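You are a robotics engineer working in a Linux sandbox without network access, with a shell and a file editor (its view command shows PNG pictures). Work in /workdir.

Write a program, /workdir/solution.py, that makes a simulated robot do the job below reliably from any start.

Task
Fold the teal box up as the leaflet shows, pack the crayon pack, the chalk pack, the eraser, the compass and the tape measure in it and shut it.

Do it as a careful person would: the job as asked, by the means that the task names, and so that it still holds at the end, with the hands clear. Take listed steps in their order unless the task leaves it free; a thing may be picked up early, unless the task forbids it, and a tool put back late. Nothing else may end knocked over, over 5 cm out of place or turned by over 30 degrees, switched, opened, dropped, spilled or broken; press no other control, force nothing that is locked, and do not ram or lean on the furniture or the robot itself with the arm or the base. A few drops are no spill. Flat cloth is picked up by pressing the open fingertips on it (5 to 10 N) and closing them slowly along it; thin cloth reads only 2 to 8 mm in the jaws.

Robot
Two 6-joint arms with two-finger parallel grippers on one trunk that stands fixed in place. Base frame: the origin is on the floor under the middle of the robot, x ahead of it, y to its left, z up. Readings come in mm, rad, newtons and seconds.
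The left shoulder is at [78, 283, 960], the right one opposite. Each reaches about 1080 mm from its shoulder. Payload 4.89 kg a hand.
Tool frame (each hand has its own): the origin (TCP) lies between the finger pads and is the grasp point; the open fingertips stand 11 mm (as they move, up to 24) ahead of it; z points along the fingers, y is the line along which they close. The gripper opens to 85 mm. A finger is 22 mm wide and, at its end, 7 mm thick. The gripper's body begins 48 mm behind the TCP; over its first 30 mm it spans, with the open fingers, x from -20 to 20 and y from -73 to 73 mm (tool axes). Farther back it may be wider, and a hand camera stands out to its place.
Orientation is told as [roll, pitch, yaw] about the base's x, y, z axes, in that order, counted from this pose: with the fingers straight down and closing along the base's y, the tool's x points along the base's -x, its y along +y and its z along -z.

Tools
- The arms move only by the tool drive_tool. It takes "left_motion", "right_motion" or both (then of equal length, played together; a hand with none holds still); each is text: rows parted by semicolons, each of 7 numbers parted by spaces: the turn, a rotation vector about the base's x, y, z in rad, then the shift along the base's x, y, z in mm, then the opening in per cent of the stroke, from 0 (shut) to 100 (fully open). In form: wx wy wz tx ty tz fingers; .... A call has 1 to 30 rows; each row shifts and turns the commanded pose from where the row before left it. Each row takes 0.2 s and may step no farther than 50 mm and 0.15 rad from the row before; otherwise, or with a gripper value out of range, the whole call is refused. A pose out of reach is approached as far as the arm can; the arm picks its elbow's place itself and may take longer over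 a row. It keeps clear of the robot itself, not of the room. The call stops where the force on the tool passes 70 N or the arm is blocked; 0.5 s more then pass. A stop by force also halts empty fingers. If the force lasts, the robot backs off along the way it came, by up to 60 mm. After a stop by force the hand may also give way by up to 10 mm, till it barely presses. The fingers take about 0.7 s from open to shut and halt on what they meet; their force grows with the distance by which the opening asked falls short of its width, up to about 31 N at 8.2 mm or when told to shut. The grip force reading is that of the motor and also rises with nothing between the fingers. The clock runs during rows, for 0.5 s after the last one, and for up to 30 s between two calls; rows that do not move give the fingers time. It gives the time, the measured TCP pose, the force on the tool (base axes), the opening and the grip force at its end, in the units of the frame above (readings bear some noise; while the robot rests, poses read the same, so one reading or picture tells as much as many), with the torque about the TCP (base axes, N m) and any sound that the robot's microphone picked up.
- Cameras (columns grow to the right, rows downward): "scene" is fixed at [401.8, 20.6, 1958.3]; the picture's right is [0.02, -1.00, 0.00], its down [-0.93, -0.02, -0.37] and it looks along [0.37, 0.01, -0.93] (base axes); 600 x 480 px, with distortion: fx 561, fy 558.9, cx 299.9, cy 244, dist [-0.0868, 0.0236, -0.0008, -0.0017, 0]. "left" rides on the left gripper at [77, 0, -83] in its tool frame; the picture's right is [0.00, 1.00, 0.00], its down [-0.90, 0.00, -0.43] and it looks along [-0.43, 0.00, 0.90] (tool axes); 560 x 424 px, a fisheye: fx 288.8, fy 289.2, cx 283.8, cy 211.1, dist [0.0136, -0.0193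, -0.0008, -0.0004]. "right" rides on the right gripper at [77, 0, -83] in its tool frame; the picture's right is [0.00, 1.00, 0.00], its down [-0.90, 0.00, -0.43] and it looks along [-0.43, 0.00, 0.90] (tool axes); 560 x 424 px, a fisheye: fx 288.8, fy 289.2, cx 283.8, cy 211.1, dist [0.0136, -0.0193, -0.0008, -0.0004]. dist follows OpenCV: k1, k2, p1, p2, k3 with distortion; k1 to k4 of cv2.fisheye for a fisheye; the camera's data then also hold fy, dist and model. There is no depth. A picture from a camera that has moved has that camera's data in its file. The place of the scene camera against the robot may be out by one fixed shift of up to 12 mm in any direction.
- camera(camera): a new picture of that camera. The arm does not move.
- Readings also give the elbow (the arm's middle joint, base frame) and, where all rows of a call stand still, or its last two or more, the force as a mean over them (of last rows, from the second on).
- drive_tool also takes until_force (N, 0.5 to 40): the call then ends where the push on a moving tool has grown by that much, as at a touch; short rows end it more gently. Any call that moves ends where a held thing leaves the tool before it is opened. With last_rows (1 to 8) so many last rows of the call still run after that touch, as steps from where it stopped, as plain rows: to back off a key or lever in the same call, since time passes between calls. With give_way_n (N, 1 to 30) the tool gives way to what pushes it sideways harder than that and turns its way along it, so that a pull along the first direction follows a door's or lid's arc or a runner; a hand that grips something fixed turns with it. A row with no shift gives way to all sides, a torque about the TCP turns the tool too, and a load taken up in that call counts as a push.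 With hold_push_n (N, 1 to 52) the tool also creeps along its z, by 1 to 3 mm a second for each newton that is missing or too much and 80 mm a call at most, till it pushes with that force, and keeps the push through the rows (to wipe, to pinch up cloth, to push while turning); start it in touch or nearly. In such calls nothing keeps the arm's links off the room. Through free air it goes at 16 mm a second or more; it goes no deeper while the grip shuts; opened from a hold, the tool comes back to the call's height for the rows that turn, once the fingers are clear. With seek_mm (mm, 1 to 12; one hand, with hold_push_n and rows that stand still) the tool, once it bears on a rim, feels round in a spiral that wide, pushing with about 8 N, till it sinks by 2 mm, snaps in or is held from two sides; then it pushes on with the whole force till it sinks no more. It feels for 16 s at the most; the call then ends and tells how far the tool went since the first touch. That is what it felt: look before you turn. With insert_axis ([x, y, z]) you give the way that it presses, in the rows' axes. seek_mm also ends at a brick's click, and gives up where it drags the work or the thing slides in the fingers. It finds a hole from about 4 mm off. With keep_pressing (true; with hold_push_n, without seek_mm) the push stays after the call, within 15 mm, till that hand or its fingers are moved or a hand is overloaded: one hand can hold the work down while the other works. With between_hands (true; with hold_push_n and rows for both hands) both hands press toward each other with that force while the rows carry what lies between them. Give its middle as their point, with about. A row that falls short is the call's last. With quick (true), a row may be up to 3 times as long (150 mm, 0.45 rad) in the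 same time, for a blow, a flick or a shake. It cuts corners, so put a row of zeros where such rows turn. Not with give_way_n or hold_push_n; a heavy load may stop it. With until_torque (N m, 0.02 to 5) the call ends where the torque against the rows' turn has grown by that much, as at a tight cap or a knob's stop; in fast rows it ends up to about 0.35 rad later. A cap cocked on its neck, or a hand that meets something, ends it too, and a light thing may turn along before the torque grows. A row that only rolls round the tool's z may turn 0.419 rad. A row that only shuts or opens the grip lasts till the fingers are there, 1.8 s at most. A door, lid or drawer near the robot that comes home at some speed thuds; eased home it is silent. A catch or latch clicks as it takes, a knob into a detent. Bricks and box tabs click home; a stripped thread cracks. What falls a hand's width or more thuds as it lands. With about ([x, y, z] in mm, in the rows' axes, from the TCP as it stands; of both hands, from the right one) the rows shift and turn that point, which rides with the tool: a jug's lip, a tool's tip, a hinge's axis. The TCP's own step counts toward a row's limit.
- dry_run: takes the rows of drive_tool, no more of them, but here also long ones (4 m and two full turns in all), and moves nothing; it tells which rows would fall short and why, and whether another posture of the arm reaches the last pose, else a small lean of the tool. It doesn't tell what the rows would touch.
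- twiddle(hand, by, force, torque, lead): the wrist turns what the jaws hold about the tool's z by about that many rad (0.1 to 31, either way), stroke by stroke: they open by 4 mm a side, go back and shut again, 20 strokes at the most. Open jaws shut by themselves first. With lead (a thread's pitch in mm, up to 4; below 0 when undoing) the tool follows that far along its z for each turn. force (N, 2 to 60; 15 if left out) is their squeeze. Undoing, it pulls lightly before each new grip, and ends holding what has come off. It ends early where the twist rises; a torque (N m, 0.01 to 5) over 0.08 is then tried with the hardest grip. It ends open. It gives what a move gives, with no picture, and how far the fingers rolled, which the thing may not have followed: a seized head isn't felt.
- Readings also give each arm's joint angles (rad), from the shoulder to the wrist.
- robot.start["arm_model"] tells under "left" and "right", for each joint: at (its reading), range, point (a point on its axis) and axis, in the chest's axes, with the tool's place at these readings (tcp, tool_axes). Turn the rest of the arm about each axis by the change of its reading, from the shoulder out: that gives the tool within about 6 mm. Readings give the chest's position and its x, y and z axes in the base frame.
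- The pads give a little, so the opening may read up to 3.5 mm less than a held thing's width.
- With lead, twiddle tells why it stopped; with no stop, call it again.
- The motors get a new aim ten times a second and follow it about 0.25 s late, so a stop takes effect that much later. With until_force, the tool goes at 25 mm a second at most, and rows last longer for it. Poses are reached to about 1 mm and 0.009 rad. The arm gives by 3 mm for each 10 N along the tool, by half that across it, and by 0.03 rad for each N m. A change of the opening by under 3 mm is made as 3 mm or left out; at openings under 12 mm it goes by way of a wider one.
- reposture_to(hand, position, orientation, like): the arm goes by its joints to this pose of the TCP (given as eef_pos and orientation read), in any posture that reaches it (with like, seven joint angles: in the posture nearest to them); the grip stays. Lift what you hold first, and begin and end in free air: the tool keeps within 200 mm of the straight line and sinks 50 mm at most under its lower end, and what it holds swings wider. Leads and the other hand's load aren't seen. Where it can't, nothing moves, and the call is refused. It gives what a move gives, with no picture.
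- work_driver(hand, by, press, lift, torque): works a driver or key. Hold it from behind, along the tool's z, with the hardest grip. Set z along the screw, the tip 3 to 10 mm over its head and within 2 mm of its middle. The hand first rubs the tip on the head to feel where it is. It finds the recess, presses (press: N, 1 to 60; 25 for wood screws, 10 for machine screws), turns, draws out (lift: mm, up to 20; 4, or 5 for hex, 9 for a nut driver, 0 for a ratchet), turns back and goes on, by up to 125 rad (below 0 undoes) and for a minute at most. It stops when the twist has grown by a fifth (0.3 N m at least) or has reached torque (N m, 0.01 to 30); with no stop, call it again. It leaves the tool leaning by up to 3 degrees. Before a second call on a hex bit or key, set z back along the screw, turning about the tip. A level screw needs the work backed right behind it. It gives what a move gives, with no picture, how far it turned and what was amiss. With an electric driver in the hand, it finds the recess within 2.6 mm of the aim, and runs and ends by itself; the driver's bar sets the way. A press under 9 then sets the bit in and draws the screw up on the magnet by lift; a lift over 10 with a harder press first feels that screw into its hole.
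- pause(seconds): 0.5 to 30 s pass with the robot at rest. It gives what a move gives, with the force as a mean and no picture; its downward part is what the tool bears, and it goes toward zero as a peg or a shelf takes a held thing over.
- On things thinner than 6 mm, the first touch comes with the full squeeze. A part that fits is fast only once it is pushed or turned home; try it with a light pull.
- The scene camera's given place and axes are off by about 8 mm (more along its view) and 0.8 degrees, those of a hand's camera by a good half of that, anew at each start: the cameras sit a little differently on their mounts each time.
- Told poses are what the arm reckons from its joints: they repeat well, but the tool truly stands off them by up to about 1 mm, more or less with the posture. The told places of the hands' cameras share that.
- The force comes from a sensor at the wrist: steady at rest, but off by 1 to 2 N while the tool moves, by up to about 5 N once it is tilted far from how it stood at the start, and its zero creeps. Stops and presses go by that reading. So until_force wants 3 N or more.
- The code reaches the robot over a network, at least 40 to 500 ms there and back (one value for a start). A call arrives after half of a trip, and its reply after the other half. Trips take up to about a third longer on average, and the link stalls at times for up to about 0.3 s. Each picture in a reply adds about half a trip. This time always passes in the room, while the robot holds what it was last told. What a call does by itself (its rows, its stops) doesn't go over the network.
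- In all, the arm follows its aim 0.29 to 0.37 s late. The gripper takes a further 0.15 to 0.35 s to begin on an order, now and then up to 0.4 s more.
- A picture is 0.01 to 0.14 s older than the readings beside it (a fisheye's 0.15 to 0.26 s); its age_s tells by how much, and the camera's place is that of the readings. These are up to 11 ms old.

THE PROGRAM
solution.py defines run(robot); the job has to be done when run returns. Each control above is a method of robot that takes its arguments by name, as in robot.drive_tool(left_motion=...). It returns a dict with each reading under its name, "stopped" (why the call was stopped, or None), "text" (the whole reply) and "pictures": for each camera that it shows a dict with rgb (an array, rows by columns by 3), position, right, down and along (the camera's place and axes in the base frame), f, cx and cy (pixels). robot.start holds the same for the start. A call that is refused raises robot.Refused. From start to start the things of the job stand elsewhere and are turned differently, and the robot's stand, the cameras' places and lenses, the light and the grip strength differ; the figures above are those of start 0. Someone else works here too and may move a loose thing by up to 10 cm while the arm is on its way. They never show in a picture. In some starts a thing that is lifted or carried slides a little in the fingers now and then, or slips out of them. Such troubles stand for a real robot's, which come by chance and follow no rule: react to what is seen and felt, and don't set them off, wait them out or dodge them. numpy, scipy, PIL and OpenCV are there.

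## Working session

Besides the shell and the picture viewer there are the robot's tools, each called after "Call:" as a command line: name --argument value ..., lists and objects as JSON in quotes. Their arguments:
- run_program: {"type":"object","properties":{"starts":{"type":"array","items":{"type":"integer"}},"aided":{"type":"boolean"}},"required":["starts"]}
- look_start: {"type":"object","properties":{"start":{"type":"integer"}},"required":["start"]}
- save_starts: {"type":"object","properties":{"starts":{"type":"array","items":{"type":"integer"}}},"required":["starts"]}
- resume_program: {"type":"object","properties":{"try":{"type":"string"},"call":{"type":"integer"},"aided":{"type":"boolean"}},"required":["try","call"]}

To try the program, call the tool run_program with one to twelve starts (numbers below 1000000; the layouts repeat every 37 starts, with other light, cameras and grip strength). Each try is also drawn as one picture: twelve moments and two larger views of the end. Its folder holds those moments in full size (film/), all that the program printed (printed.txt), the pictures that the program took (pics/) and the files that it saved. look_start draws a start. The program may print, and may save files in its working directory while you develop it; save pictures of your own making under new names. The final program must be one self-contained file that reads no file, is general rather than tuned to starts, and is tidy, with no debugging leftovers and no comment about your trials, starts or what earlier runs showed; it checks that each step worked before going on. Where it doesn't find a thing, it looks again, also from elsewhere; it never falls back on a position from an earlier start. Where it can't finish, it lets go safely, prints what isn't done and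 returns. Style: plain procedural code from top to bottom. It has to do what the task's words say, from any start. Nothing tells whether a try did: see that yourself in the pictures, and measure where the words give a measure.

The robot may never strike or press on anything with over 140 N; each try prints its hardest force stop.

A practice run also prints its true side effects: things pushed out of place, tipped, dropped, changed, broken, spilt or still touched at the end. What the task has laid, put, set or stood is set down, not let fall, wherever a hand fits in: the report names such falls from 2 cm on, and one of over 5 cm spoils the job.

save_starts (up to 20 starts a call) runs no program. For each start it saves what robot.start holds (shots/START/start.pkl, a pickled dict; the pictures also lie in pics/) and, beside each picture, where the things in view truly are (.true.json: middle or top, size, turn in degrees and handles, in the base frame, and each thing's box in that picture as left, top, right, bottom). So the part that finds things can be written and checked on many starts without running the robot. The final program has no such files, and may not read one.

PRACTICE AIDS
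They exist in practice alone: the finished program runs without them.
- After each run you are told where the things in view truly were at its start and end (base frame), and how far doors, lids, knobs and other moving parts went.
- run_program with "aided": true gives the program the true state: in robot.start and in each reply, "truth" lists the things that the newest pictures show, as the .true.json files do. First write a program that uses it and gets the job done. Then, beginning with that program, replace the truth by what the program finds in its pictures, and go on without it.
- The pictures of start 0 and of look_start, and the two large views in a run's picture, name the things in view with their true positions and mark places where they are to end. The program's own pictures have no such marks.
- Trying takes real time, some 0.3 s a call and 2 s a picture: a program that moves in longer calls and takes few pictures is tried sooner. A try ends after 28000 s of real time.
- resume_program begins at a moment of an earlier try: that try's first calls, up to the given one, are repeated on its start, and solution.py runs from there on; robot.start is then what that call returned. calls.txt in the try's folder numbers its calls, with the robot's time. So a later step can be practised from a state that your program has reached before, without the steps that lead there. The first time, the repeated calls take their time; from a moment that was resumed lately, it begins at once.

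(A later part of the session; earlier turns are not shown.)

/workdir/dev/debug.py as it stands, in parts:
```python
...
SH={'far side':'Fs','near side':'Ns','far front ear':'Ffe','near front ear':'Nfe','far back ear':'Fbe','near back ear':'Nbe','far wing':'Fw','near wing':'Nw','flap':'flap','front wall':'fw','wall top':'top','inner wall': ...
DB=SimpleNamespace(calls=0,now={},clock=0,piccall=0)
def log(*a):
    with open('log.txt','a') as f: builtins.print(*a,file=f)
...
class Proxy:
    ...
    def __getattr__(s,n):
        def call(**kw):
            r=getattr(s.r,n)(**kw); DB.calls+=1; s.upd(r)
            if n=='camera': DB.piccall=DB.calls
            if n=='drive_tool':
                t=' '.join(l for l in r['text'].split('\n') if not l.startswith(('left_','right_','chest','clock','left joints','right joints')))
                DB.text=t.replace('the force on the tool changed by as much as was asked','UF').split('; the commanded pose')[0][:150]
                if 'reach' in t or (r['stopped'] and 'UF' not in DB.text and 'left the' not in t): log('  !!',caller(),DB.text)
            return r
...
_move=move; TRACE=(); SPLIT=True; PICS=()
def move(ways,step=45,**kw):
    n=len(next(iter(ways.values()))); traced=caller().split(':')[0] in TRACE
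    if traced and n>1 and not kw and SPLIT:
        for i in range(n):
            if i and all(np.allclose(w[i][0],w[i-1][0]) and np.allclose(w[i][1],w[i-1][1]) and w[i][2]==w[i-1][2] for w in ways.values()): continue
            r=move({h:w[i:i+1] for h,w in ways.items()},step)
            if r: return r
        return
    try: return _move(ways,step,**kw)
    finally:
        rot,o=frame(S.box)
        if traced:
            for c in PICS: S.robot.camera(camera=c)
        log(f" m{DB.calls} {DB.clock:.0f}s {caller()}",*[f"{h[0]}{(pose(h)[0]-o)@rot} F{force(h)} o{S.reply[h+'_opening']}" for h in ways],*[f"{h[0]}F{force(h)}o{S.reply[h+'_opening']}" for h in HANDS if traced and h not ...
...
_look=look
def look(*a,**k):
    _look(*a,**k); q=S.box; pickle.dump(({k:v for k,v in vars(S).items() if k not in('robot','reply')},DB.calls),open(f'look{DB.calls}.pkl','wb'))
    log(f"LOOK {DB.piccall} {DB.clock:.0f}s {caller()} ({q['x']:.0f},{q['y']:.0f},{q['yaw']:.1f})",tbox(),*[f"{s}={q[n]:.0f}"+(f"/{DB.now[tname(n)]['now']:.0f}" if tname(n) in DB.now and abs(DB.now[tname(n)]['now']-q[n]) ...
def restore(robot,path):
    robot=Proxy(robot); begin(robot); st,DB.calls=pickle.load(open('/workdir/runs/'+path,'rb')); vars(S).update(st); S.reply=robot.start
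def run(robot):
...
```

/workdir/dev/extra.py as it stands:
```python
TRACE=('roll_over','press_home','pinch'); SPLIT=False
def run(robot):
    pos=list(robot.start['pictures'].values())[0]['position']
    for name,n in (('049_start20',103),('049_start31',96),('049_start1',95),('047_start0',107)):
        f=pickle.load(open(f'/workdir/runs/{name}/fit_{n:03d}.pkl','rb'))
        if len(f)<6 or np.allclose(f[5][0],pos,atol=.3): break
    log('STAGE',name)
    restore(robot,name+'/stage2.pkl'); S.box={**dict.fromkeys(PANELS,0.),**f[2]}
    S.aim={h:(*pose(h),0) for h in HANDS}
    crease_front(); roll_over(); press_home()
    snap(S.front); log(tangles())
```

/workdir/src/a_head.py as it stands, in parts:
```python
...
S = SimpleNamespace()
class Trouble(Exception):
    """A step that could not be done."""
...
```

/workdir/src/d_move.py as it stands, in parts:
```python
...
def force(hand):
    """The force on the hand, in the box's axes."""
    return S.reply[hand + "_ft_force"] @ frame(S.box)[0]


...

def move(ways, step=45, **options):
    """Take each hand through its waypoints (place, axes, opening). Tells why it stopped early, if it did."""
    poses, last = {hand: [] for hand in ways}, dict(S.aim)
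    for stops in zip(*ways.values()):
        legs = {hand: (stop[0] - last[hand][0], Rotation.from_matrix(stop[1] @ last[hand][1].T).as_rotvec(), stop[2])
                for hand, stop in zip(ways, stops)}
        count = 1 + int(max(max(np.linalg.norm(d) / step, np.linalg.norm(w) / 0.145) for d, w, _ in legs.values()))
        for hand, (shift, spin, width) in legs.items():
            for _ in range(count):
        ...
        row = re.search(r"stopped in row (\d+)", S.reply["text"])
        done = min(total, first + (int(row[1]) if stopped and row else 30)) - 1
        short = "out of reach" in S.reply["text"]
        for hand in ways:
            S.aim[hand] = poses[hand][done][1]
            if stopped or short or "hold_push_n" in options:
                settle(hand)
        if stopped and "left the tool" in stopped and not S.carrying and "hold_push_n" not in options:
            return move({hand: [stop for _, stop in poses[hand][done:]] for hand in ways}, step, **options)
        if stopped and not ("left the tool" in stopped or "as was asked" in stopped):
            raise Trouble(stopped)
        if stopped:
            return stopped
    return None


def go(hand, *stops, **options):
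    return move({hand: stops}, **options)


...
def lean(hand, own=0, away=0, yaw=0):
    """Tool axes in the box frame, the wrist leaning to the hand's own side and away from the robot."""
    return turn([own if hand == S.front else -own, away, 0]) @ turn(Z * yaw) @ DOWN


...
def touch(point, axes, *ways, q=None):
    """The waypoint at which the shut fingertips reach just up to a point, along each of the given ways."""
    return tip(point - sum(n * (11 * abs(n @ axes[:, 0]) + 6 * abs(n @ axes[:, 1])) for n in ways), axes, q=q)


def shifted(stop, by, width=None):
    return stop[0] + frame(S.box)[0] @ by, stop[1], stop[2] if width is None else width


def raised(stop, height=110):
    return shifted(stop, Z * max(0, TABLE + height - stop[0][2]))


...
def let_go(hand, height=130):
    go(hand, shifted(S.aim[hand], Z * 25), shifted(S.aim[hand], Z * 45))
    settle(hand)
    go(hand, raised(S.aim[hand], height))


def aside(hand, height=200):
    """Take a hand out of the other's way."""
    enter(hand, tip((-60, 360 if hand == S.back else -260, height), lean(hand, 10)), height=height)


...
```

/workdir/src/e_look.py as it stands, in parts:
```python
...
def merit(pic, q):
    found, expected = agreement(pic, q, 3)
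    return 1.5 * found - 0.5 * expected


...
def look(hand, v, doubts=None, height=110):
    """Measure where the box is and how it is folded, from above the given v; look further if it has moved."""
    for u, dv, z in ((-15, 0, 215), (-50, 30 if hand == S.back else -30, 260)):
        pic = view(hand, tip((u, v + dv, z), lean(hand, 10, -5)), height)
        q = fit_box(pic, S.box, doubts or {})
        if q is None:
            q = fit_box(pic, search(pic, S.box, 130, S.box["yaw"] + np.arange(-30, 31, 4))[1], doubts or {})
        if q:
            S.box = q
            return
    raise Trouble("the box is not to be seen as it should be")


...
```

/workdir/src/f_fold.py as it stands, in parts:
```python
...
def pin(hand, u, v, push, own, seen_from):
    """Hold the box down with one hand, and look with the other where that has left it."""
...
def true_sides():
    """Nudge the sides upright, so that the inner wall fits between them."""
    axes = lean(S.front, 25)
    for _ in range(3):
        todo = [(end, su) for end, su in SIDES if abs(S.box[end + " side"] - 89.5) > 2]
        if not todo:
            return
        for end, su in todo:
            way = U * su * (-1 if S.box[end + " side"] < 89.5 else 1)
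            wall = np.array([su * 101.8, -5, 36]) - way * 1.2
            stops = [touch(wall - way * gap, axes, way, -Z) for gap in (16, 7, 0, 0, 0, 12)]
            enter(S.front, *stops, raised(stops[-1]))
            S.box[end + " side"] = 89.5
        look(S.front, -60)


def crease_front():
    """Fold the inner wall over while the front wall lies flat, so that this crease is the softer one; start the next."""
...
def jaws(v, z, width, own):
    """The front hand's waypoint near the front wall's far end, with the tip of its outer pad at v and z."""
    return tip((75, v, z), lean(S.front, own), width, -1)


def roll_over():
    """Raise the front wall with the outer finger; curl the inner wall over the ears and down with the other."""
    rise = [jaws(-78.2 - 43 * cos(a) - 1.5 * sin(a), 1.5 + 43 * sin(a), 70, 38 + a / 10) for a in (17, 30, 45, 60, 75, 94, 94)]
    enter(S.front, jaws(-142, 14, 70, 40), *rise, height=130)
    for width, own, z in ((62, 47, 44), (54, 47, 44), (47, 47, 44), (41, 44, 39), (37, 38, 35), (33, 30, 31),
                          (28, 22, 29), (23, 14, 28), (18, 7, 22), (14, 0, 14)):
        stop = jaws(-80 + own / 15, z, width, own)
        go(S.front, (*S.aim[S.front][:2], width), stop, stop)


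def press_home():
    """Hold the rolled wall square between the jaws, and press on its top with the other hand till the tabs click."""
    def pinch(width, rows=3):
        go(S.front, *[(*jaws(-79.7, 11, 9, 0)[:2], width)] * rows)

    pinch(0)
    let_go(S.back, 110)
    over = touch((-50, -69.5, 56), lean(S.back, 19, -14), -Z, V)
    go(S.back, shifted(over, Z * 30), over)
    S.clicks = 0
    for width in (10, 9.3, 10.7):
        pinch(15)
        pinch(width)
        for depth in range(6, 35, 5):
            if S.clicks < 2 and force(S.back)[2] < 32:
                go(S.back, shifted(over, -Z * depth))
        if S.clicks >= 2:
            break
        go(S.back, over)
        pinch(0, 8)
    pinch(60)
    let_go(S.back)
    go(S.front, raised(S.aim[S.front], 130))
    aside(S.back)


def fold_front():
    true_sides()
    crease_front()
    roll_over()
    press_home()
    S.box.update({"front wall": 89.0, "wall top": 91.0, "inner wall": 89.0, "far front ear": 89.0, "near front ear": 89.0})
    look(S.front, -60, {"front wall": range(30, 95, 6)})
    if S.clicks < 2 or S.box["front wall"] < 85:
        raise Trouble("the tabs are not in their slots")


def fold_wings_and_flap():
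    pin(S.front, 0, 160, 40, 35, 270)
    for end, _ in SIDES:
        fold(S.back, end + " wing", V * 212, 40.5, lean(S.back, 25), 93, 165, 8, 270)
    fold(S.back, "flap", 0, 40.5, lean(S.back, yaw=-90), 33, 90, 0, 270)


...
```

```bash
cd /workdir && sed -n '/roll_over/,$p' runs/054_start20/log.txt | uniq | sed -e 's/Fs=.*Nbe=[0-9]*//; s/ d(.*)//; s/  */ /g' | tail -n +8 | head -40 | cut -c1-170
```

```text
 m113 336s roll_over:781 r[ 75. -74.6 56.6] F[ 1.5 -0.5 2.7] o27.3 lF[-1.2 3.5 30. ]o0.0 fw=86 top=7 in=120 
 m115 340s roll_over:781 r[ 74.8 -72.4 54.5] F[-0.1 3.6 0.6] o24.9 lF[-0.9 3.4 29.7]o0.0 fw=87 top=8 in=129 
 m147 391s roll_over:781 r[ 75.4 -72.2 49.7] F[1.5 5.3 4.7] o19.1 lF[ 0.9 -0.3 29. ]o0.0 fw=91 top=12 in=140 
 m148 393s roll_over:781 r[ 75.9 -71. 46.2] F[-1.9 6.7 12.1] o16.1 lF[ 1.5 0.3 30.2]o0.0 fw=91 top=30 in=133 
 m149 395s pinch:787 r[ 75.8 -72.9 42.9] F[-2.2 7.2 12.9] o12.1 lF[ 1.6 0.3 30.1]o0.0 fw=91 top=45 in=128 
 m150 396s let_go:420 l[-2. 56.6 53. ] F[ 0.2 0.5 -0.2] o0.0 fw=91 top=55 in=123 bw=-1 
 m151 397s let_go:422 l[ -1.9 56.5 110.2] F[ 0.1 0.9 -0.3] o0.0 fw=91 top=58 in=121 bw=-1 
 m152 399s press_home:792 l[-55.8 -67.5 82.9] F[ 0.3 0.5 -0.4] o0.0 rF[-1.8 3.8 11.8]o9.2 fw=90 top=59 in=120 
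 m153 402s pinch:787 r[ 76.4 -74.8 41. ] F[-0. 1.4 1.4] o14.7 lF[ 0.8 0.4 -0.3]o0.0 fw=90 top=46 in=123 
 m154 404s pinch:787 r[ 76.4 -75. 40.8] F[0.1 1.1 0. ] o12.3 lF[0.7 0.3 0.3]o0.0 fw=91 top=48 in=125 
 m155 405s press_home:799 l[-55.7 -67.7 78.8] F[-0.6 0.4 4.2] o0.0 rF[0.4 0.9 0.1]o12.3 fw=91 top=49 in=124 
 m156 406s press_home:799 l[-55.8 -67.8 78.5] F[-1.9 2. 12.9] o0.0 rF[ 1.3 -0.3 0. ]o12.1 fw=90 top=50 in=124 
 m157 407s press_home:799 l[-55.9 -67.7 77.9] F[-3.1 2.9 19.6] o0.0 rF[ 4.3 -0.2 -0.3]o11.7 fw=90 top=53 in=122 
 m158 409s press_home:799 l[-55.5 -67.5 76.6] F[-4.4 5.3 25.7] o0.0 rF[ 1.8 -1.7 -0.5]o10.8 fw=90 top=69 in=109 
 m159 410s press_home:799 l[-55.5 -67.6 76.2] F[-6.1 6. 35.1] o0.0 rF[ 2.2 -1.9 -0.1]o11.2 fw=90 top=70 in=108 
 m160 411s press_home:802 l[-55.5 -67.4 82.1] F[ 0.1 -0. -0.3] o0.0 rF[-0.9 0.3 0.7]o10.8 fw=90 top=60 in=116 
 m161 414s pinch:787 r[ 75.6 -74.7 41.3] F[ 0.5 0.3 -0.8] o9.2 lF[ 0.4 0.5 -0.2]o0.0 fw=90 top=60 in=119 
 m162 416s pinch:787 r[ 75.6 -74.6 41.7] F[0.1 0.8 0.1] o16.1 lF[ 0.1 -0. -0.4]o0.0 fw=90 top=52 in=116 
 m163 417s pinch:787 r[ 75.6 -75.1 41.1] F[ 0. 0.3 -0.9] o10.3 lF[ 0.4 -0.1 -0.1]o0.0 fw=91 top=55 in=122 
 m165 420s press_home:799 l[-55.6 -67.3 78.3] F[-0.2 0.6 2. ] o0.0 rF[ 0.2 -0.2 0.2]o10.8 fw=90 top=55 in=121 
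 m166 420s press_home:799 l[-55.6 -67.3 78. ] F[-1.8 1.8 10.5] o0.0 rF[ 1.1 -0.4 -0.8]o10.8 fw=90 top=55 in=121 
 m167 422s press_home:799 l[-55.5 -67.6 77.1] F[-2.6 3.4 17.6] o0.0 rF[ 1.9 -1.6 -0.3]o10.3 fw=90 top=64 in=114 
 m168 422s press_home:799 l[-55.5 -67.2 76.4] F[-4.2 4.6 25.7] o0.0 rF[ 2.1 -1.7 -0.4]o10.3 fw=90 top=70 in=109 
 m169 423s press_home:799 l[-55.5 -67.2 76.3] F[-3.3 5.2 33.2] o0.0 rF[ 2.3 -1.8 -0.4]o10.3 fw=90 top=70 in=109 
 m170 424s press_home:802 l[-55.6 -68.3 82.6] F[ 0.3 0.2 -0.7] o0.0 rF[ 0.1 0.4 -0.5]o10.3 fw=90 top=62 in=116 
 m171 427s pinch:787 r[ 75.4 -74.3 42.1] F[-0.2 1.1 -0.3] o9.2 lF[ 0.2 0.5 -0.6]o0.0 fw=90 top=61 in=118 
 m172 429s pinch:787 r[ 75.4 -74.2 42.4] F[-0.4 1.2 0.5] o16.1 lF[-0. 0.7 -0.2]o0.0 fw=90 top=53 in=114 
 m173 431s pinch:787 r[ 75.5 -74.5 42.4] F[ 0.2 -0. 2.1] o10.8 lF[ 0.3 0.3 -0.4]o0.0 fw=90 top=54 in=121 
 m174 432s press_home:799 l[-55.5 -68. 78.5] F[-0.3 1.3 2.7] o0.0 rF[ 0.8 -0.6 2.1]o10.8 fw=90 top=55 in=121 
 m175 433s press_home:799 l[-55.5 -68. 78. ] F[-1.1 2.2 9.8] o0.0 rF[ 1.3 -1.4 1.3]o10.8 fw=90 top=56 in=121 
 m176 434s press_home:799 l[-55.4 -67.9 77.2] F[-3.3 3.5 17.6] o0.0 rF[ 1.9 -2.1 0.5]o9.9 fw=90 top=64 in=114 
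 m177 435s press_home:799 l[-55.4 -67.5 75.6] F[-2.1 4.8 23.9] o0.0 rF[ 1.6 -2.7 0.1]o9.9 fw=90 top=78 in=102 
 m178 436s press_home:799 l[-55.4 -67.5 75.2] F[-5.8 5.6 30.7] o0.0 rF[ 2.4 -3.2 -0.1]o9.7 fw=90 top=81 in=99 heard: click, click
 m179 440s pinch:787 r[ 75.8 -75.5 41.2] F[ 0.2 0.5 -0.3] o60.1 lF[-2.6 3.3 30.2]o0.0 fw=90 top=82 in=99 
 m180 441s let_go:420 l[-55.7 -67.9 102.5] F[ 0.5 0.8 -0.4] o0.0 fw=90 top=80 in=99 
 m181 442s let_go:422 l[-56.3 -67.7 129.1] F[ 0.1 0.5 -0.3] o0.0 fw=90 top=80 in=99 
 m182 443s press_home:806 r[ 76. -74.4 136.2] F[-0. 0.6 -0.6] o60.1 lF[ 0.3 0.3 -0.6]o0.0 fw=90 top=80 in=99 
 m183 447s aside:427 l[-61.1 364.2 223.6] F[-0.2 -0.4 0.5] o0.0 Fs=89 Ns=91 Ffe=90 Nfe=90 Fbe=85 fw=90 top=80 in=99 
Fs=89 Ns=91 Ffe=90 Nfe=90 Fbe=85 fw=90 top=80 in=99
```

```bash
cd /workdir && sed -n '126,134p;158,166p' runs/054_start20/calls.txt | cut -c1-330
```

```text
126 336.0 s drive_tool
127 338.2 s drive_tool
128 339.8 s drive_tool
129 342.2 s drive_tool
130 343.6 s drive_tool
131 345.1 s drive_tool
132 346.6 s drive_tool
133 348.2 s drive_tool
134 349.7 s drive_tool
158 388.3 s drive_tool
159 390.1 s drive_tool
160 391.0 s drive_tool
161 393.4 s drive_tool
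162 394.7 s drive_tool
163 395.9 s drive_tool
164 397.0 s drive_tool
165 398.7 s drive_tool
166 401.6 s drive_tool
```

```bash
cd /workdir && python3 - <<'E'
s=open('src/f_fold.py').read()
a=s.index('def press_home'); b=s.index('def fold_front')
s=s[:a]+'''def press_home():
    """Hold the rolled wall square between the jaws, and press on its top with the other hand till the tabs click."""
    def pinch(width, rows=3):
        go(S.front, *[(*jaws(-79.7, 11, 9, 0)[:2], width)] * rows)

    pinch(0)
    let_go(S.back, 110)
    over = touch((-50, -69.5, 56), lean(S.back, 19, -14), -Z, V)
    go(S.back, shifted(over, Z * 30), over)
    S.clicks = 0
    for push in (26, 34, 20, 40):
        for _ in range(6):
            missing = push - force(S.back)[2]
            if missing > 2:
                go(S.back, shifted(S.aim[S.back], -Z * min(9, missing / 1.6)))
        for width in (13, 0, 13, 0, 13):
            if S.clicks < 2:
                pinch(width)
        if S.clicks >= 2:
            break
        go(S.back, over)
        pinch(0, 8)
    pinch(60)
    let_go(S.back)
    go(S.front, raised(S.aim[S.front], 130))
    aside(S.back)


'''+s[b:]
s=s.replace('''        stop = jaws(-80 + own / 15, z, width, own)
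        go(S.front, (*S.aim[S.front][:2], width), stop, stop)
''','''        go(S.front, (*S.aim[S.front][:2], width))
        go(S.front, jaws(-80 + own / 15, z, width, own))
''')
open('src/f_fold.py','w').write(s)
s=open('dev/debug.py').read()
s=s.replace("""and 'left the' not in t): log""","""and ('left the' not in t or LEFT)): log""").replace("DB=SimpleNamespace(","LEFT=False\nDB=SimpleNamespace(")
open('dev/debug.py','w').write(s)
E
echo "LEFT=True" >> dev/extra.py
dev/b 2
```

```text
(no output)
```

Call:
resume_program --try "049_start31" --call 96 --aided true

```text
start 31: the program ran to its end; ended at 395 s after 60 calls; force stops 0; side effects: none; picture: runs/055_start31/film.png
truly, at the start (base frame, mm): teal box middle [784.0, 133.0, 741.0], turned 21.0 degrees; crayon pack middle [873.0, 493.0, 749.0], turned -110.0 degrees; teal box inside top [783.0, 135.0, 743.0], turned 21.0 degrees; chalk pack middle [741.0, 526.0, 750.0], turned 52.0 degrees; eraser middle [785.0, -148.0, 748.0], turned -107.0 degrees; compass middle [898.0, -88.0, 748.0], turned 174.0 degrees; tape measure middle [836.0, -254.0, 749.0], turned -61.0 degrees; teal box left lid wing middle [604.0, 277.0, 741.0], turned to 0.0 degrees (shut 90.0, open 0.0); teal box lid flap middle [679.0, 401.0, 741.0], turned to 0.0 degrees (shut 90.0, open 0.0); teal box lid middle [713.0, 316.0, 741.0], turned to 0.0 degrees (shut 90.0, open 0.0); teal box left back ear middle [631.0, 181.0, 741.0], turned to 0.0 degrees (shut 90.0, open 0.0); teal box left front ear middle [704.0, -8.0, 741.0], turned to -0.0 degrees (shut 90.0, open 0.0); teal box back wall middle [747.0, 227.0, 741.0], turned to -0.0 degrees (shut 90.0, open 0.0); teal box right lid wing middle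 [819.0, 361.0, 741.0], turned to 0.0 degrees (shut 90.0, open 0.0); teal box left side middle [667.0, 88.0, 741.0], turned to 0.0 degrees (shut 90.0, open 0.0); teal box right back ear middle [864.0, 272.0, 741.0], turned to 0.0 degrees (shut 90.0, open 0.0)
truly, at the end (base frame, mm): teal box middle [741.0, 77.0, 742.0], turned -7.0 degrees; crayon pack middle [873.0, 493.0, 749.0], turned -110.0 degrees; teal box inside top [742.0, 79.0, 744.0], turned -7.0 degrees; chalk pack middle [741.0, 526.0, 750.0], turned 52.0 degrees; eraser middle [785.0, -148.0, 748.0], turned -107.0 degrees; compass middle [898.0, -88.0, 748.0], turned 174.0 degrees; tape measure middle [836.0, -254.0, 749.0], turned -61.0 degrees; teal box wall top middle [732.0, 4.0, 790.0], turned to 80.5 degrees (shut 90.0, open 0.0); teal box inner wall middle [732.0, 8.0, 767.0], turned to 98.6 degrees (shut 90.0, open 0.0); teal box front wall middle [731.0, 1.0, 766.0], turned to 89.5 degrees (shut 90.0, open 0.0); teal box right side middle [842.0, 64.0, 766.0], turned to 89.7 degrees (shut 90.0, open 0.0); teal box left front ear middle [661.0, 13.0, 765.0], turned to 89.6 degrees (shut 90.0, open 0.0); teal box right back ear middle [825.0, 140.0, 767.0], turned to 88.4 degrees (shut 90.0, open 0.0); teal box left side middle [641.0, 90.0, 766.0], turned to 90.6 degrees (shut 90.0, open 0.0); teal box back wall middle [755.0, 177.0, 742.0], turned to -1.9 degrees (shut 90.0, open 0.0); teal box left back ear middle [677.0, 159.0, 766.0], turned to 90.5 degrees (shut 90.0, open 0.0)
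truly, parts that move: teal box left lid wing turns from 90 (shut) to 0 (open) degrees: 0 at the start, 0 to 0.5 on the way, 0.5 at the end; teal box lid flap turns from 90 (shut) to 0 (open) degrees: 0 at the start, 0 to 0 on the way, -0 at the end; teal box lid turns from 90 (shut) to 0 (open) degrees: 0 at the start, -0.1 to 0.6 on the way, -0.1 at the end; teal box left back ear turns from 90 (shut) to 0 (open) degrees: 0 at the start, -58.4 to 154.5 on the way, 90.5 at the end; teal box left front ear turns from 90 (shut) to 0 (open) degrees: -0 at the start, -58.4 to 152 on the way, 89.6 at the end; teal box back wall turns from 90 (shut) to 0 (open) degrees: -0 at the start, -1.9 to 0.2 on the way, -1.9 at the end; teal box right lid wing turns from 90 (shut) to 0 (open) degrees: 0 at the start, 0 to 0.6 on the way, 0.5 at the end; teal box left side turns from 90 (shut) to 0 (open) degrees: 0 at the start, 0 to 154.5 on the way, 90.6 at the end
```

```bash
cd /workdir && cat > dev/h <<'E'
#!/bin/bash
# h RUN START from-pattern skip count : hem log
sed -n "/$3/,\$p" /workdir/runs/$1_start$2/log.txt | uniq | sed -e 's/Fs=.*Nbe=[0-9]*//; s/ d(.*)//; s/  */ /g; s/\[ /[/g; s/ o0.0//g;s/\([0-9]\)\.[0-9]\?\([] ][] 0-9F-]\)/\1\2/g' | tail -n +${4:-1} | head -${5:-40} | cut -c1-${6:-170}
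E
chmod +x dev/h; grep LOOK runs/055_start31/log.txt; dev/h 055 31 roll_over 10 40 220
```

```text
LOOK 91 298s fold:674 (741,78,-7.8) d(0.0,1.9,-0.2) Fs=89 Ns=90 Ffe=87 Nfe=88 Fbe=88 Nbe=88/90 in=20
LOOK 97 318s fold:680 (741,78,-7.8) d(0.1,1.9,-0.2) Fs=89 Ns=90 Ffe=86 Nfe=87 Fbe=88 Nbe=88/90 in=79
LOOK 104 334s crease_front:763 (740,78,-7.9) d(0.3,1.8,-0.1) Fs=89 Ns=90 Ffe=85 Nfe=86 Fbe=89 Nbe=88/90 fw=24/22 in=76
 m114 351s roll_over:780 r[75 -78 68] F[-1 -4 0.8] o37.2 lF[0 6.7 30 ]o0.0 fw=90 top=1 in=76 
 m115 352s roll_over:781 r[75 -76 65] F[-0 -2 2.3] o36.9 lF[0 6.9 29.9]o0.0 fw=89 top=2 in=84 
 m116 354s roll_over:780 r[75 -78 64] F[-0 -3 0. ] o31.9 lF[0 6.7 30.1]o0.0 fw=90 top=2 in=89 
 m117 355s roll_over:781 r[75 -75 59] F[-2 -3 1.9] o32.9 lF[0 6.5 30.1]o0.0 fw=87 top=4 in=107 
 m118 357s roll_over:780 r[75 -76 58] F[-1 -5 1.2] o26.7 lF[0 6.5 29.8]o0.0 fw=90 top=5 in=115 
 m119 358s roll_over:781 r[75 -74 57] F[-0 -2 4.5] o25.1 lF[0 6.8 29.7]o0.0 fw=90 top=6 in=121 
 m120 360s roll_over:780 r[75 -75 57 ] F[1 -2 4.2] o23.9 lF[0 6.3 30 ]o0.0 fw=89 top=6 in=125 
 !! roll_over:781 stopped in row 1 (right hand): the held thing left the tool
 m122 362s roll_over:781 r[75 -72 56 ] F[0 1.4 4] o22.9 lF[0 6.2 29.5]o0.0 fw=88 top=7 in=130 
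 !! roll_over:780 stopped in row 1 (right hand): the held thing left the tool
 m125 367s roll_over:780 r[75 -73 55] F[0 -0 3.1] o18.9 lF[0 5.9 29.9]o0.0 fw=90 top=6 in=138 
 m126 368s roll_over:781 r[75 -71 53] F[-1 3.7 11] o18.0 lF[0 6. 29.6]o0.0 fw=90 top=12 in=138 
 m127 370s roll_over:780 r[75 -71 52] F[0 4.1 8] o17.7 lF[0 5.4 29.8]o0.0 fw=90 top=14 in=138 
 m128 371s roll_over:781 r[75 -69 51] F[-3 4.4 22] o16.4 lF[1 5.4 28.7]o0.0 fw=91 top=23 in=135 
 m129 372s pinch:787 r[75 -71 46] F[-1 6. 20] o12.7 lF[1 5.1 28.7]o0.0 fw=91 top=39 in=130 
 m130 374s let_go:420 l[-2 54 54] F[0 1.8 0] fw=91 top=53 in=124 bw=-2 
 m131 375s let_go:422 l[-2 54 110] F[0 1.9 1 ] fw=91 top=58 in=121 bw=-2 
 m132 376s press_home:792 l[-55 -67 83] F[0 2. -0] rF[-2 1.5 18 ]o9.3 fw=90 top=59 in=120 
 m133 378s press_home:798 l[-55 -68 78] F[1 2.5 7] rF[-1 0.5 17.1]o9.3 fw=90 top=59 in=120 
 m134 379s press_home:798 l[-55 -68 77] F[-2 2.4 25 ] rF[-0 1.2 16.4]o9.3 fw=90 top=60 in=119 
 m135 382s pinch:787 r[75 -73 43] F[-0 1. -0] o13.3 lF[-2 1.9 24 ]o0.0 fw=90 top=70 in=106 
 m136 383s pinch:787 r[76 -73 44] F[1 -1 1. ] o9.3 lF[-2 3.9 23.8]o0.0 fw=90 top=70 in=110 
 m137 385s pinch:787 r[75 -73 44] F[-0 0.2 0] o13.3 lF[-1 3.1 21.7]o0.0 fw=90 top=80 in=99 heard: click, click
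 m138 388s pinch:787 r[75 -73 44] F[-0 0.1 0 ] o60.5 lF[-1 2.9 21.7]o0.0 fw=90 top=80 in=99 
 m139 389s let_go:420 l[-55 -68 109] F[0 2. -0] fw=90 top=80 in=99 
 m140 390s let_go:422 l[-55 -68 129] F[0 1.8 -0] fw=90 top=80 in=99 
 m141 391s press_home:808 r[75 -75 129] F[-0 0.2 -0] o60.5 lF[0 2. -0.3]o0.0 fw=90 top=80 in=99 
 m142 395s aside:427 l[-60 364 223] F[-0 0.9 0] Fs=90 Ns=91 Ffe=90 Nfe=90 Fbe=88 fw=90 top=80 in=99 bw=-2 
Fs=90 Ns=91 Ffe=90 Nfe=90 Fbe=88 fw=90 top=80 in=99 bw=-2
```

```bash
cd /workdir && python3 - <<'E'
s=open('src/f_fold.py').read()
a=s.index('def press_home'); b=s.index('def fold_wings_and_flap')
s=s[:a]+'''def bear_down(hand, push):
    """Lower a hand that rests on something, step by step, till it presses with that force."""
    for _ in range(7):
        missing = push - force(hand)[2]
        if missing > 2:
            go(hand, shifted(S.aim[hand], -Z * min(9, missing / 1.6)))


def press_home():
    """Press on the rolled wall's top with one hand, and pinch it square with the other till the tabs click."""
    def pinch(width, rows=3):
        go(S.front, *[(*jaws(-79.7, 14, 9, 0)[:2], width)] * rows)

    pinch(0)
    let_go(S.back, 110)
    over = touch((-50, -69.5, 56), lean(S.back, 19, -14), -Z, V)
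    go(S.back, shifted(over, Z * 30), over)
    S.clicks = 0
    for push in (26, 34, 20, 40):
        bear_down(S.back, push)
        for width in (13, 0, 13, 0, 13):
            if not S.clicks:
                pinch(width)
        if S.clicks:
            break
        go(S.back, over)
        pinch(0, 8)
    pinch(60)
    bear_down(S.back, 45)
    let_go(S.back)
    go(S.front, raised(S.aim[S.front], 130))
    aside(S.back)


def fold_front():
    fast = {"front wall": 89.5, "wall top": 81.0, "inner wall": 98.5, "far front ear": 89.5, "near front ear": 89.5}
    sprung = {"front wall": 52.0, "wall top": 38.0, "inner wall": 83.0}
    true_sides()
    crease_front()
    for _ in range(3):
        roll_over()
        press_home()
        S.box.update(fast if S.clicks else sprung)
        pic = look(S.front, -60)
        if merit(pic, {**S.box, **fast}) > merit(pic, {**S.box, **sprung}):
            S.box.update(fast)
            return
        S.box.update(sprung)
        pin(S.back, 0, 45, 30, 35, -60)
        true_sides()
    raise Trouble("the tabs are not in their slots")


'''+s[b:]
s=s.replace('''abs(S.box[end + " side"] - 89.5) > 2]''','''abs(S.box[end + " side"] - 89.5) > 2.5]''')
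open('src/f_fold.py','w').write(s)
s=open('src/e_look.py').read()
s=s.replace('''            S.box = q
            return
''','''            S.box = q
            return pic
''')
open('src/e_look.py','w').write(s)
s=open('dev/debug.py').read()
s=s.replace("    _look(*a,**k); q=S.box;","    pic=_look(*a,**k); q=S.box;").replace("if q[n]!=0])\n","if q[n]!=0])\n    return pic\n")
open('dev/debug.py','w').write(s)
s=open('src/d_move.py').read()
s=s.replace('''            return move({hand: [stop for _, stop in poses[hand][done:]] for hand in ways}, step, **options)
''','''            if tries:
                return move({hand: [stop for _, stop in poses[hand][done:]] for hand in ways}, step, tries - 1, **options)
''').replace("def move(ways, step=45, **options):","def move(ways, step=45, tries=40, **options):")
open('src/d_move.py','w').write(s)
s=open('dev/debug.py').read()
s=s.replace("def move(ways,step=45,**kw):","def move(ways,step=45,tries=40,**kw):").replace("try: return _move(ways,step,**kw)","try: return _move(ways,step,tries,**kw)")
open('dev/debug.py','w').write(s)
E
rm dev/extra.py; dev/b 4
```

```text
(no output)
```

Call:
run_program --starts '[1,17,20,31]' --aided true

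```text
start 1: the program ran to its end; ended at 252 s after 91 calls; force stops 0; side effects: kit box is still touched; picture: runs/056_start1/film.png
truly, at the start (base frame, mm): teal box middle [757.0, 161.0, 741.0], turned 167.0 degrees; crayon pack middle [825.0, 525.0, 749.0], turned -99.0 degrees; teal box inside top [756.0, 159.0, 743.0], turned 167.0 degrees; chalk pack middle [751.0, 432.0, 750.0], turned 9.0 degrees; eraser middle [909.0, -176.0, 748.0], turned -11.0 degrees; compass middle [835.0, -229.0, 748.0], turned -98.0 degrees; tape measure middle [680.0, -302.0, 749.0], turned -136.0 degrees; teal box right front ear middle [658.0, 290.0, 741.0], turned to -0.0 degrees (shut 90.0, open 0.0); teal box right side middle [634.0, 190.0, 741.0], turned to 0.0 degrees (shut 90.0, open 0.0); teal box front wall middle [780.0, 259.0, 741.0], turned to -0.0 degrees (shut 90.0, open 0.0); teal box right back ear middle [611.0, 92.0, 741.0], turned to 0.0 degrees (shut 90.0, open 0.0); teal box wall top middle [786.0, 286.0, 741.0], turned to -0.0 degrees (shut 90.0, open 0.0); teal box inner wall middle [792.0, 312.0, 741.0], turned to 0.0 degrees (shut 90.0, open 0.0); teal box back wall middle [733.0, 63.0, 741.0], turned to -0.0 degrees (shut 90.0, open 0.0); teal box lid flap middle [690.0, -119.0, 741.0], turned to 0.0 degrees (shut 90.0, open 0.0); teal box right lid wing middle [598.0, -6.0, 741.0], turned to 0.0 degrees (shut 90.0, open 0.0)
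truly, at the end (base frame, mm): teal box middle [760.0, 125.0, 741.0], turned 180.0 degrees; crayon pack middle [825.0, 525.0, 749.0], turned -99.0 degrees; teal box inside top [760.0, 124.0, 743.0], turned 180.0 degrees; chalk pack middle [751.0, 432.0, 750.0], turned 9.0 degrees; eraser middle [909.0, -176.0, 748.0], turned -11.0 degrees; compass middle [835.0, -229.0, 748.0], turned -98.0 degrees; tape measure middle [680.0, -302.0, 749.0], turned -136.0 degrees; teal box front wall middle [760.0, 226.0, 742.0], turned to 0.0 degrees (shut 90.0, open 0.0); teal box left front ear middle [836.0, 200.0, 769.0], turned to 86.3 degrees (shut 90.0, open 0.0); teal box right front ear middle [684.0, 201.0, 769.0], turned to 86.0 degrees (shut 90.0, open 0.0); teal box wall top middle [760.0, 254.0, 742.0], turned to -0.0 degrees (shut 90.0, open 0.0); teal box left side middle [864.0, 125.0, 765.0], turned to 82.6 degrees (shut 90.0, open 0.0); teal box right side middle [655.0, 126.0, 765.0], turned to 82.9 degrees (shut 90.0, open 0.0); teal box inner wall middle [760.0, 280.0, 742.0], turned to -0.0 degrees (shut 90.0, open 0.0); teal box back wall middle [759.0, 25.0, 741.0], turned to 0.1 degrees (shut 90.0, open 0.0); teal box right back ear middle [681.0, 51.0, 769.0], turned to 85.5 degrees (shut 90.0, open 0.0)
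truly, parts that move: teal box right front ear turns from 90 (shut) to 0 (open) degrees: -0 at the start, -40.8 to 150.7 on the way, 86 at the end; teal box right side turns from 90 (shut) to 0 (open) degrees: 0 at the start, 0 to 149.7 on the way, 82.9 at the end; teal box front wall turns from 90 (shut) to 0 (open) degrees: -0 at the start, -0 to -0 on the way, 0 at the end; teal box right back ear turns from 90 (shut) to 0 (open) degrees: 0 at the start, -40.8 to 149.8 on the way, 85.5 at the end; teal box wall top turns from 90 (shut) to 0 (open) degrees: -0 at the start, -0 to -0 on the way, -0 at the end; teal box inner wall turns from 90 (shut) to 0 (open) degrees: 0 at the start, 0 to 0 on the way, -0 at the end; teal box back wall turns from 90 (shut) to 0 (open) degrees: -0 at the start, -0 to 0.2 on the way, 0.1 at the end; teal box lid flap turns from 90 (shut) to 0 (open) degrees: 0 at the start, 0 to 0 on the way, -0 at the end
Stopped: the back ears do not keep their fold ['    fold_ears(other(holder))', '    ~~~~~~~~~^^^^^^^^^^^^^^^', '  File "solution.py", line 722, in fold_ears', '    raise Trouble(f"the{which}s do not keep their fold")']

start 17: the program ran to its end; ended at 250 s after 93 calls; force stops 0; side effects: kit box is still touched; picture: runs/056_start17/film.png
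truly, at the start (base frame, mm): teal box middle [825.0, -159.0, 741.0], turned 18.0 degrees; crayon pack middle [790.0, 380.0, 749.0], turned -155.0 degrees; teal box inside top [824.0, -158.0, 743.0], turned 18.0 degrees; chalk pack middle [837.0, 260.0, 750.0], turned -77.0 degrees; eraser middle [700.0, -374.0, 748.0], turned 106.0 degrees; compass middle [921.0, -453.0, 748.0], turned 88.0 degrees; tape measure middle [954.0, -344.0, 749.0], turned 161.0 degrees; teal box lid flap middle [735.0, 114.0, 741.0], turned to 0.0 degrees (shut 90.0, open 0.0); teal box left lid wing middle [653.0, -6.0, 741.0], turned to 0.0 degrees (shut 90.0, open 0.0); teal box lid middle [763.0, 27.0, 741.0], turned to 0.0 degrees (shut 90.0, open 0.0); teal box left front ear middle [737.0, -296.0, 741.0], turned to -0.0 degrees (shut 90.0, open 0.0); teal box left side middle [705.0, -198.0, 741.0], turned to 0.0 degrees (shut 90.0, open 0.0); teal box left back ear middle [674.0, -103.0, 741.0], turned to 0.0 degrees (shut 90.0, open 0.0); teal box right lid wing middle [872.0, 66.0, 741.0], turned to 0.0 degrees (shut 90.0, open 0.0); teal box back wall middle [793.0, -64.0, 741.0], turned to -0.0 degrees (shut 90.0, open 0.0)
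truly, at the end (base frame, mm): teal box middle [774.0, -116.0, 741.0], turned 1.0 degrees; crayon pack middle [790.0, 380.0, 749.0], turned -155.0 degrees; teal box inside top [774.0, -115.0, 743.0], turned 1.0 degrees; chalk pack middle [837.0, 260.0, 750.0], turned -77.0 degrees; eraser middle [700.0, -374.0, 748.0], turned 106.0 degrees; compass middle [921.0, -453.0, 748.0], turned 88.0 degrees; tape measure middle [974.0, -410.0, 749.0], turned 155.0 degrees; teal box front wall middle [775.0, -217.0, 742.0], turned to 0.1 degrees (shut 90.0, open 0.0); teal box right front ear middle [851.0, -191.0, 769.0], turned to 85.0 degrees (shut 90.0, open 0.0); teal box left front ear middle [700.0, -192.0, 768.0], turned to 86.8 degrees (shut 90.0, open 0.0); teal box wall top middle [775.0, -245.0, 742.0], turned to -0.0 degrees (shut 90.0, open 0.0); teal box right side middle [879.0, -115.0, 765.0], turned to 81.9 degrees (shut 90.0, open 0.0); teal box left side middle [670.0, -118.0, 766.0], turned to 83.9 degrees (shut 90.0, open 0.0); teal box inner wall middle [775.0, -272.0, 742.0], turned to -0.0 degrees (shut 90.0, open 0.0); teal box left back ear middle [696.0, -42.0, 768.0], turned to 85.5 degrees (shut 90.0, open 0.0); teal box back wall middle [773.0, -16.0, 741.0], turned to 0.1 degrees (shut 90.0, open 0.0)
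truly, parts that move: teal box lid flap turns from 90 (shut) to 0 (open) degrees: 0 at the start, 0 to 0 on the way, -0 at the end; teal box left lid wing turns from 90 (shut) to 0 (open) degrees: 0 at the start, 0 to 0 on the way, 0 at the end; teal box lid turns from 90 (shut) to 0 (open) degrees: 0 at the start, -0.2 to 0 on the way, -0.2 at the end; teal box left front ear turns from 90 (shut) to 0 (open) degrees: -0 at the start, -47.3 to 152 on the way, 86.8 at the end; teal box left side turns from 90 (shut) to 0 (open) degrees: 0 at the start, 0 to 151.3 on the way, 83.9 at the end; teal box left back ear turns from 90 (shut) to 0 (open) degrees: 0 at the start, -47.2 to 151.4 on the way, 85.5 at the end; teal box right lid wing turns from 90 (shut) to 0 (open) degrees: 0 at the start, 0 to 0 on the way, 0 at the end; teal box back wall turns from 90 (shut) to 0 (open) degrees: -0 at the start, -0 to 0.2 on the way, 0.1 at the end
Stopped: the back ears do not keep their fold ['    fold_ears(other(holder))', '    ~~~~~~~~~^^^^^^^^^^^^^^^', '  File "solution.py", line 722, in fold_ears', '    raise Trouble(f"the{which}s do not keep their fold")']

start 20: the program ran to its end; ended at 252 s after 93 calls; force stops 0; side effects: kit box is still touched; picture: runs/056_start20/film.png
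truly, at the start (base frame, mm): teal box middle [773.0, 2.0, 741.0], turned 6.0 degrees; crayon pack middle [793.0, 480.0, 749.0], turned -132.0 degrees; teal box inside top [773.0, 4.0, 743.0], turned 6.0 degrees; chalk pack middle [739.0, 342.0, 750.0], turned 17.0 degrees; eraser middle [844.0, -263.0, 748.0], turned 102.0 degrees; compass middle [914.0, -237.0, 748.0], turned -104.0 degrees; tape measure middle [891.0, -418.0, 749.0], turned 46.0 degrees; teal box left lid wing middle [637.0, 188.0, 741.0], turned to 0.0 degrees (shut 90.0, open 0.0); teal box left front ear middle [659.0, -113.0, 741.0], turned to -0.0 degrees (shut 90.0, open 0.0); teal box left back ear middle [637.0, 89.0, 741.0], turned to 0.0 degrees (shut 90.0, open 0.0); teal box inner wall middle [789.0, -152.0, 741.0], turned to -0.0 degrees (shut 90.0, open 0.0); teal box left side middle [648.0, -11.0, 741.0], turned to 0.0 degrees (shut 90.0, open 0.0); teal box lid middle [752.0, 198.0, 741.0], turned to 0.0 degrees (shut 90.0, open 0.0); teal box wall top middle [787.0, -125.0, 741.0], turned to -0.0 degrees (shut 90.0, open 0.0); teal box lid flap middle [742.0, 288.0, 741.0], turned to 0.0 degrees (shut 90.0, open 0.0); teal box back wall middle [762.0, 103.0, 741.0], turned to -0.0 degrees (shut 90.0, open 0.0)
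truly, at the end (base frame, mm): teal box middle [773.0, -30.0, 741.0], turned 0.0 degrees; crayon pack middle [793.0, 480.0, 749.0], turned -132.0 degrees; teal box inside top [773.0, -28.0, 743.0], turned 0.0 degrees; chalk pack middle [739.0, 342.0, 750.0], turned 17.0 degrees; eraser middle [844.0, -263.0, 748.0], turned 102.0 degrees; compass middle [914.0, -237.0, 748.0], turned -104.0 degrees; tape measure middle [891.0, -418.0, 749.0], turned 46.0 degrees; teal box front wall middle [773.0, -131.0, 742.0], turned to 0.0 degrees (shut 90.0, open 0.0); teal box right front ear middle [849.0, -105.0, 769.0], turned to 86.4 degrees (shut 90.0, open 0.0); teal box left front ear middle [697.0, -106.0, 769.0], turned to 85.5 degrees (shut 90.0, open 0.0); teal box wall top middle [773.0, -158.0, 742.0], turned to -0.0 degrees (shut 90.0, open 0.0); teal box right side middle [877.0, -30.0, 765.0], turned to 82.1 degrees (shut 90.0, open 0.0); teal box left side middle [668.0, -30.0, 765.0], turned to 83.3 degrees (shut 90.0, open 0.0); teal box inner wall middle [773.0, -185.0, 742.0], turned to -0.0 degrees (shut 90.0, open 0.0); teal box left back ear middle [695.0, 45.0, 768.0], turned to 85.8 degrees (shut 90.0, open 0.0); teal box back wall middle [773.0, 71.0, 741.0], turned to 0.1 degrees (shut 90.0, open 0.0)
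truly, parts that move: teal box left lid wing turns from 90 (shut) to 0 (open) degrees: 0 at the start, 0 to 0 on the way, -0 at the end; teal box left front ear turns from 90 (shut) to 0 (open) degrees: -0 at the start, -41 to 149.5 on the way, 85.5 at the end; teal box left back ear turns from 90 (shut) to 0 (open) degrees: 0 at the start, -40.9 to 150.3 on the way, 85.8 at the end; teal box inner wall turns from 90 (shut) to 0 (open) degrees: -0 at the start, -0 to -0 on the way, -0 at the end; teal box left side turns from 90 (shut) to 0 (open) degrees: 0 at the start, 0 to 149.7 on the way, 83.3 at the end; teal box lid turns from 90 (shut) to 0 (open) degrees: 0 at the start, -0.2 to 0 on the way, -0.2 at the end; teal box wall top turns from 90 (shut) to 0 (open) degrees: -0 at the start, -0 to -0 on the way, -0 at the end; teal box lid flap turns from 90 (shut) to 0 (open) degrees: 0 at the start, 0 to 0 on the way, 0 at the end
Stopped: the back ears do not keep their fold ['    fold_ears(other(holder))', '    ~~~~~~~~~^^^^^^^^^^^^^^^', '  File "solution.py", line 722, in fold_ears', '    raise Trouble(f"the{which}s do not keep their fold")']

start 31: the program ran to its end; ended at 263 s after 92 calls; force stops 0; side effects: kit box is still touched; picture: runs/056_start31/film.png
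truly, at the start (base frame, mm): teal box middle [784.0, 133.0, 741.0], turned 21.0 degrees; crayon pack middle [873.0, 493.0, 749.0], turned -110.0 degrees; teal box inside top [783.0, 135.0, 743.0], turned 21.0 degrees; chalk pack middle [741.0, 526.0, 750.0], turned 52.0 degrees; eraser middle [785.0, -148.0, 748.0], turned -107.0 degrees; compass middle [898.0, -88.0, 748.0], turned 174.0 degrees; tape measure middle [836.0, -254.0, 749.0], turned -61.0 degrees; teal box left lid wing middle [604.0, 277.0, 741.0], turned to 0.0 degrees (shut 90.0, open 0.0); teal box lid flap middle [679.0, 401.0, 741.0], turned to 0.0 degrees (shut 90.0, open 0.0); teal box lid middle [713.0, 316.0, 741.0], turned to 0.0 degrees (shut 90.0, open 0.0); teal box left back ear middle [631.0, 181.0, 741.0], turned to 0.0 degrees (shut 90.0, open 0.0); teal box left front ear middle [704.0, -8.0, 741.0], turned to -0.0 degrees (shut 90.0, open 0.0); teal box back wall middle [747.0, 227.0, 741.0], turned to -0.0 degrees (shut 90.0, open 0.0); teal box right lid wing middle [819.0, 361.0, 741.0], turned to 0.0 degrees (shut 90.0, open 0.0); teal box left side middle [667.0, 88.0, 741.0], turned to 0.0 degrees (shut 90.0, open 0.0); teal box right back ear middle [864.0, 272.0, 741.0], turned to 0.0 degrees (shut 90.0, open 0.0)
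truly, at the end (base frame, mm): teal box middle [757.0, 110.0, 741.0], turned 0.0 degrees; crayon pack middle [873.0, 493.0, 749.0], turned -110.0 degrees; teal box inside top [757.0, 111.0, 743.0], turned 0.0 degrees; chalk pack middle [741.0, 526.0, 750.0], turned 52.0 degrees; eraser middle [785.0, -148.0, 748.0], turned -107.0 degrees; compass middle [898.0, -88.0, 748.0], turned 174.0 degrees; tape measure middle [836.0, -254.0, 749.0], turned -61.0 degrees; teal box back wall middle [758.0, 211.0, 741.0], turned to 0.2 degrees (shut 90.0, open 0.0); teal box right back ear middle [837.0, 184.0, 769.0], turned to 86.0 degrees (shut 90.0, open 0.0); teal box left back ear middle [680.0, 186.0, 768.0], turned to 84.5 degrees (shut 90.0, open 0.0); teal box right side middle [863.0, 109.0, 765.0], turned to 80.5 degrees (shut 90.0, open 0.0); teal box left side middle [653.0, 110.0, 765.0], turned to 83.3 degrees (shut 90.0, open 0.0); teal box lid middle [759.0, 306.0, 742.0], turned to -0.2 degrees (shut 90.0, open 0.0); teal box left front ear middle [682.0, 36.0, 769.0], turned to 87.0 degrees (shut 90.0, open 0.0); teal box front wall middle [757.0, 9.0, 742.0], turned to 0.0 degrees (shut 90.0, open 0.0); teal box right lid wing middle [874.0, 308.0, 742.0], turned to 0.0 degrees (shut 90.0, open 0.0)
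truly, parts that move: teal box left lid wing turns from 90 (shut) to 0 (open) degrees: 0 at the start, 0 to 0 on the way, 0 at the end; teal box lid flap turns from 90 (shut) to 0 (open) degrees: 0 at the start, 0 to 0 on the way, -0 at the end; teal box lid turns from 90 (shut) to 0 (open) degrees: 0 at the start, -0.2 to 0 on the way, -0.2 at the end; teal box left back ear turns from 90 (shut) to 0 (open) degrees: 0 at the start, -44.2 to 149.5 on the way, 84.5 at the end; teal box left front ear turns from 90 (shut) to 0 (open) degrees: -0 at the start, -44.3 to 151.5 on the way, 87 at the end; teal box back wall turns from 90 (shut) to 0 (open) degrees: -0 at the start, -0 to 0.2 on the way, 0.2 at the end; teal box right lid wing turns from 90 (shut) to 0 (open) degrees: 0 at the start, 0 to 0 on the way, 0 at the end; teal box left side turns from 90 (shut) to 0 (open) degrees: 0 at the start, 0 to 150.5 on the way, 83.3 at the end
Stopped: the front ears do not keep their fold ['    fold_ears(other(holder))', '    ~~~~~~~~~^^^^^^^^^^^^^^^', '  File "solution.py", line 722, in fold_ears', '    raise Trouble(f"the{which}s do not keep their fold")']
```

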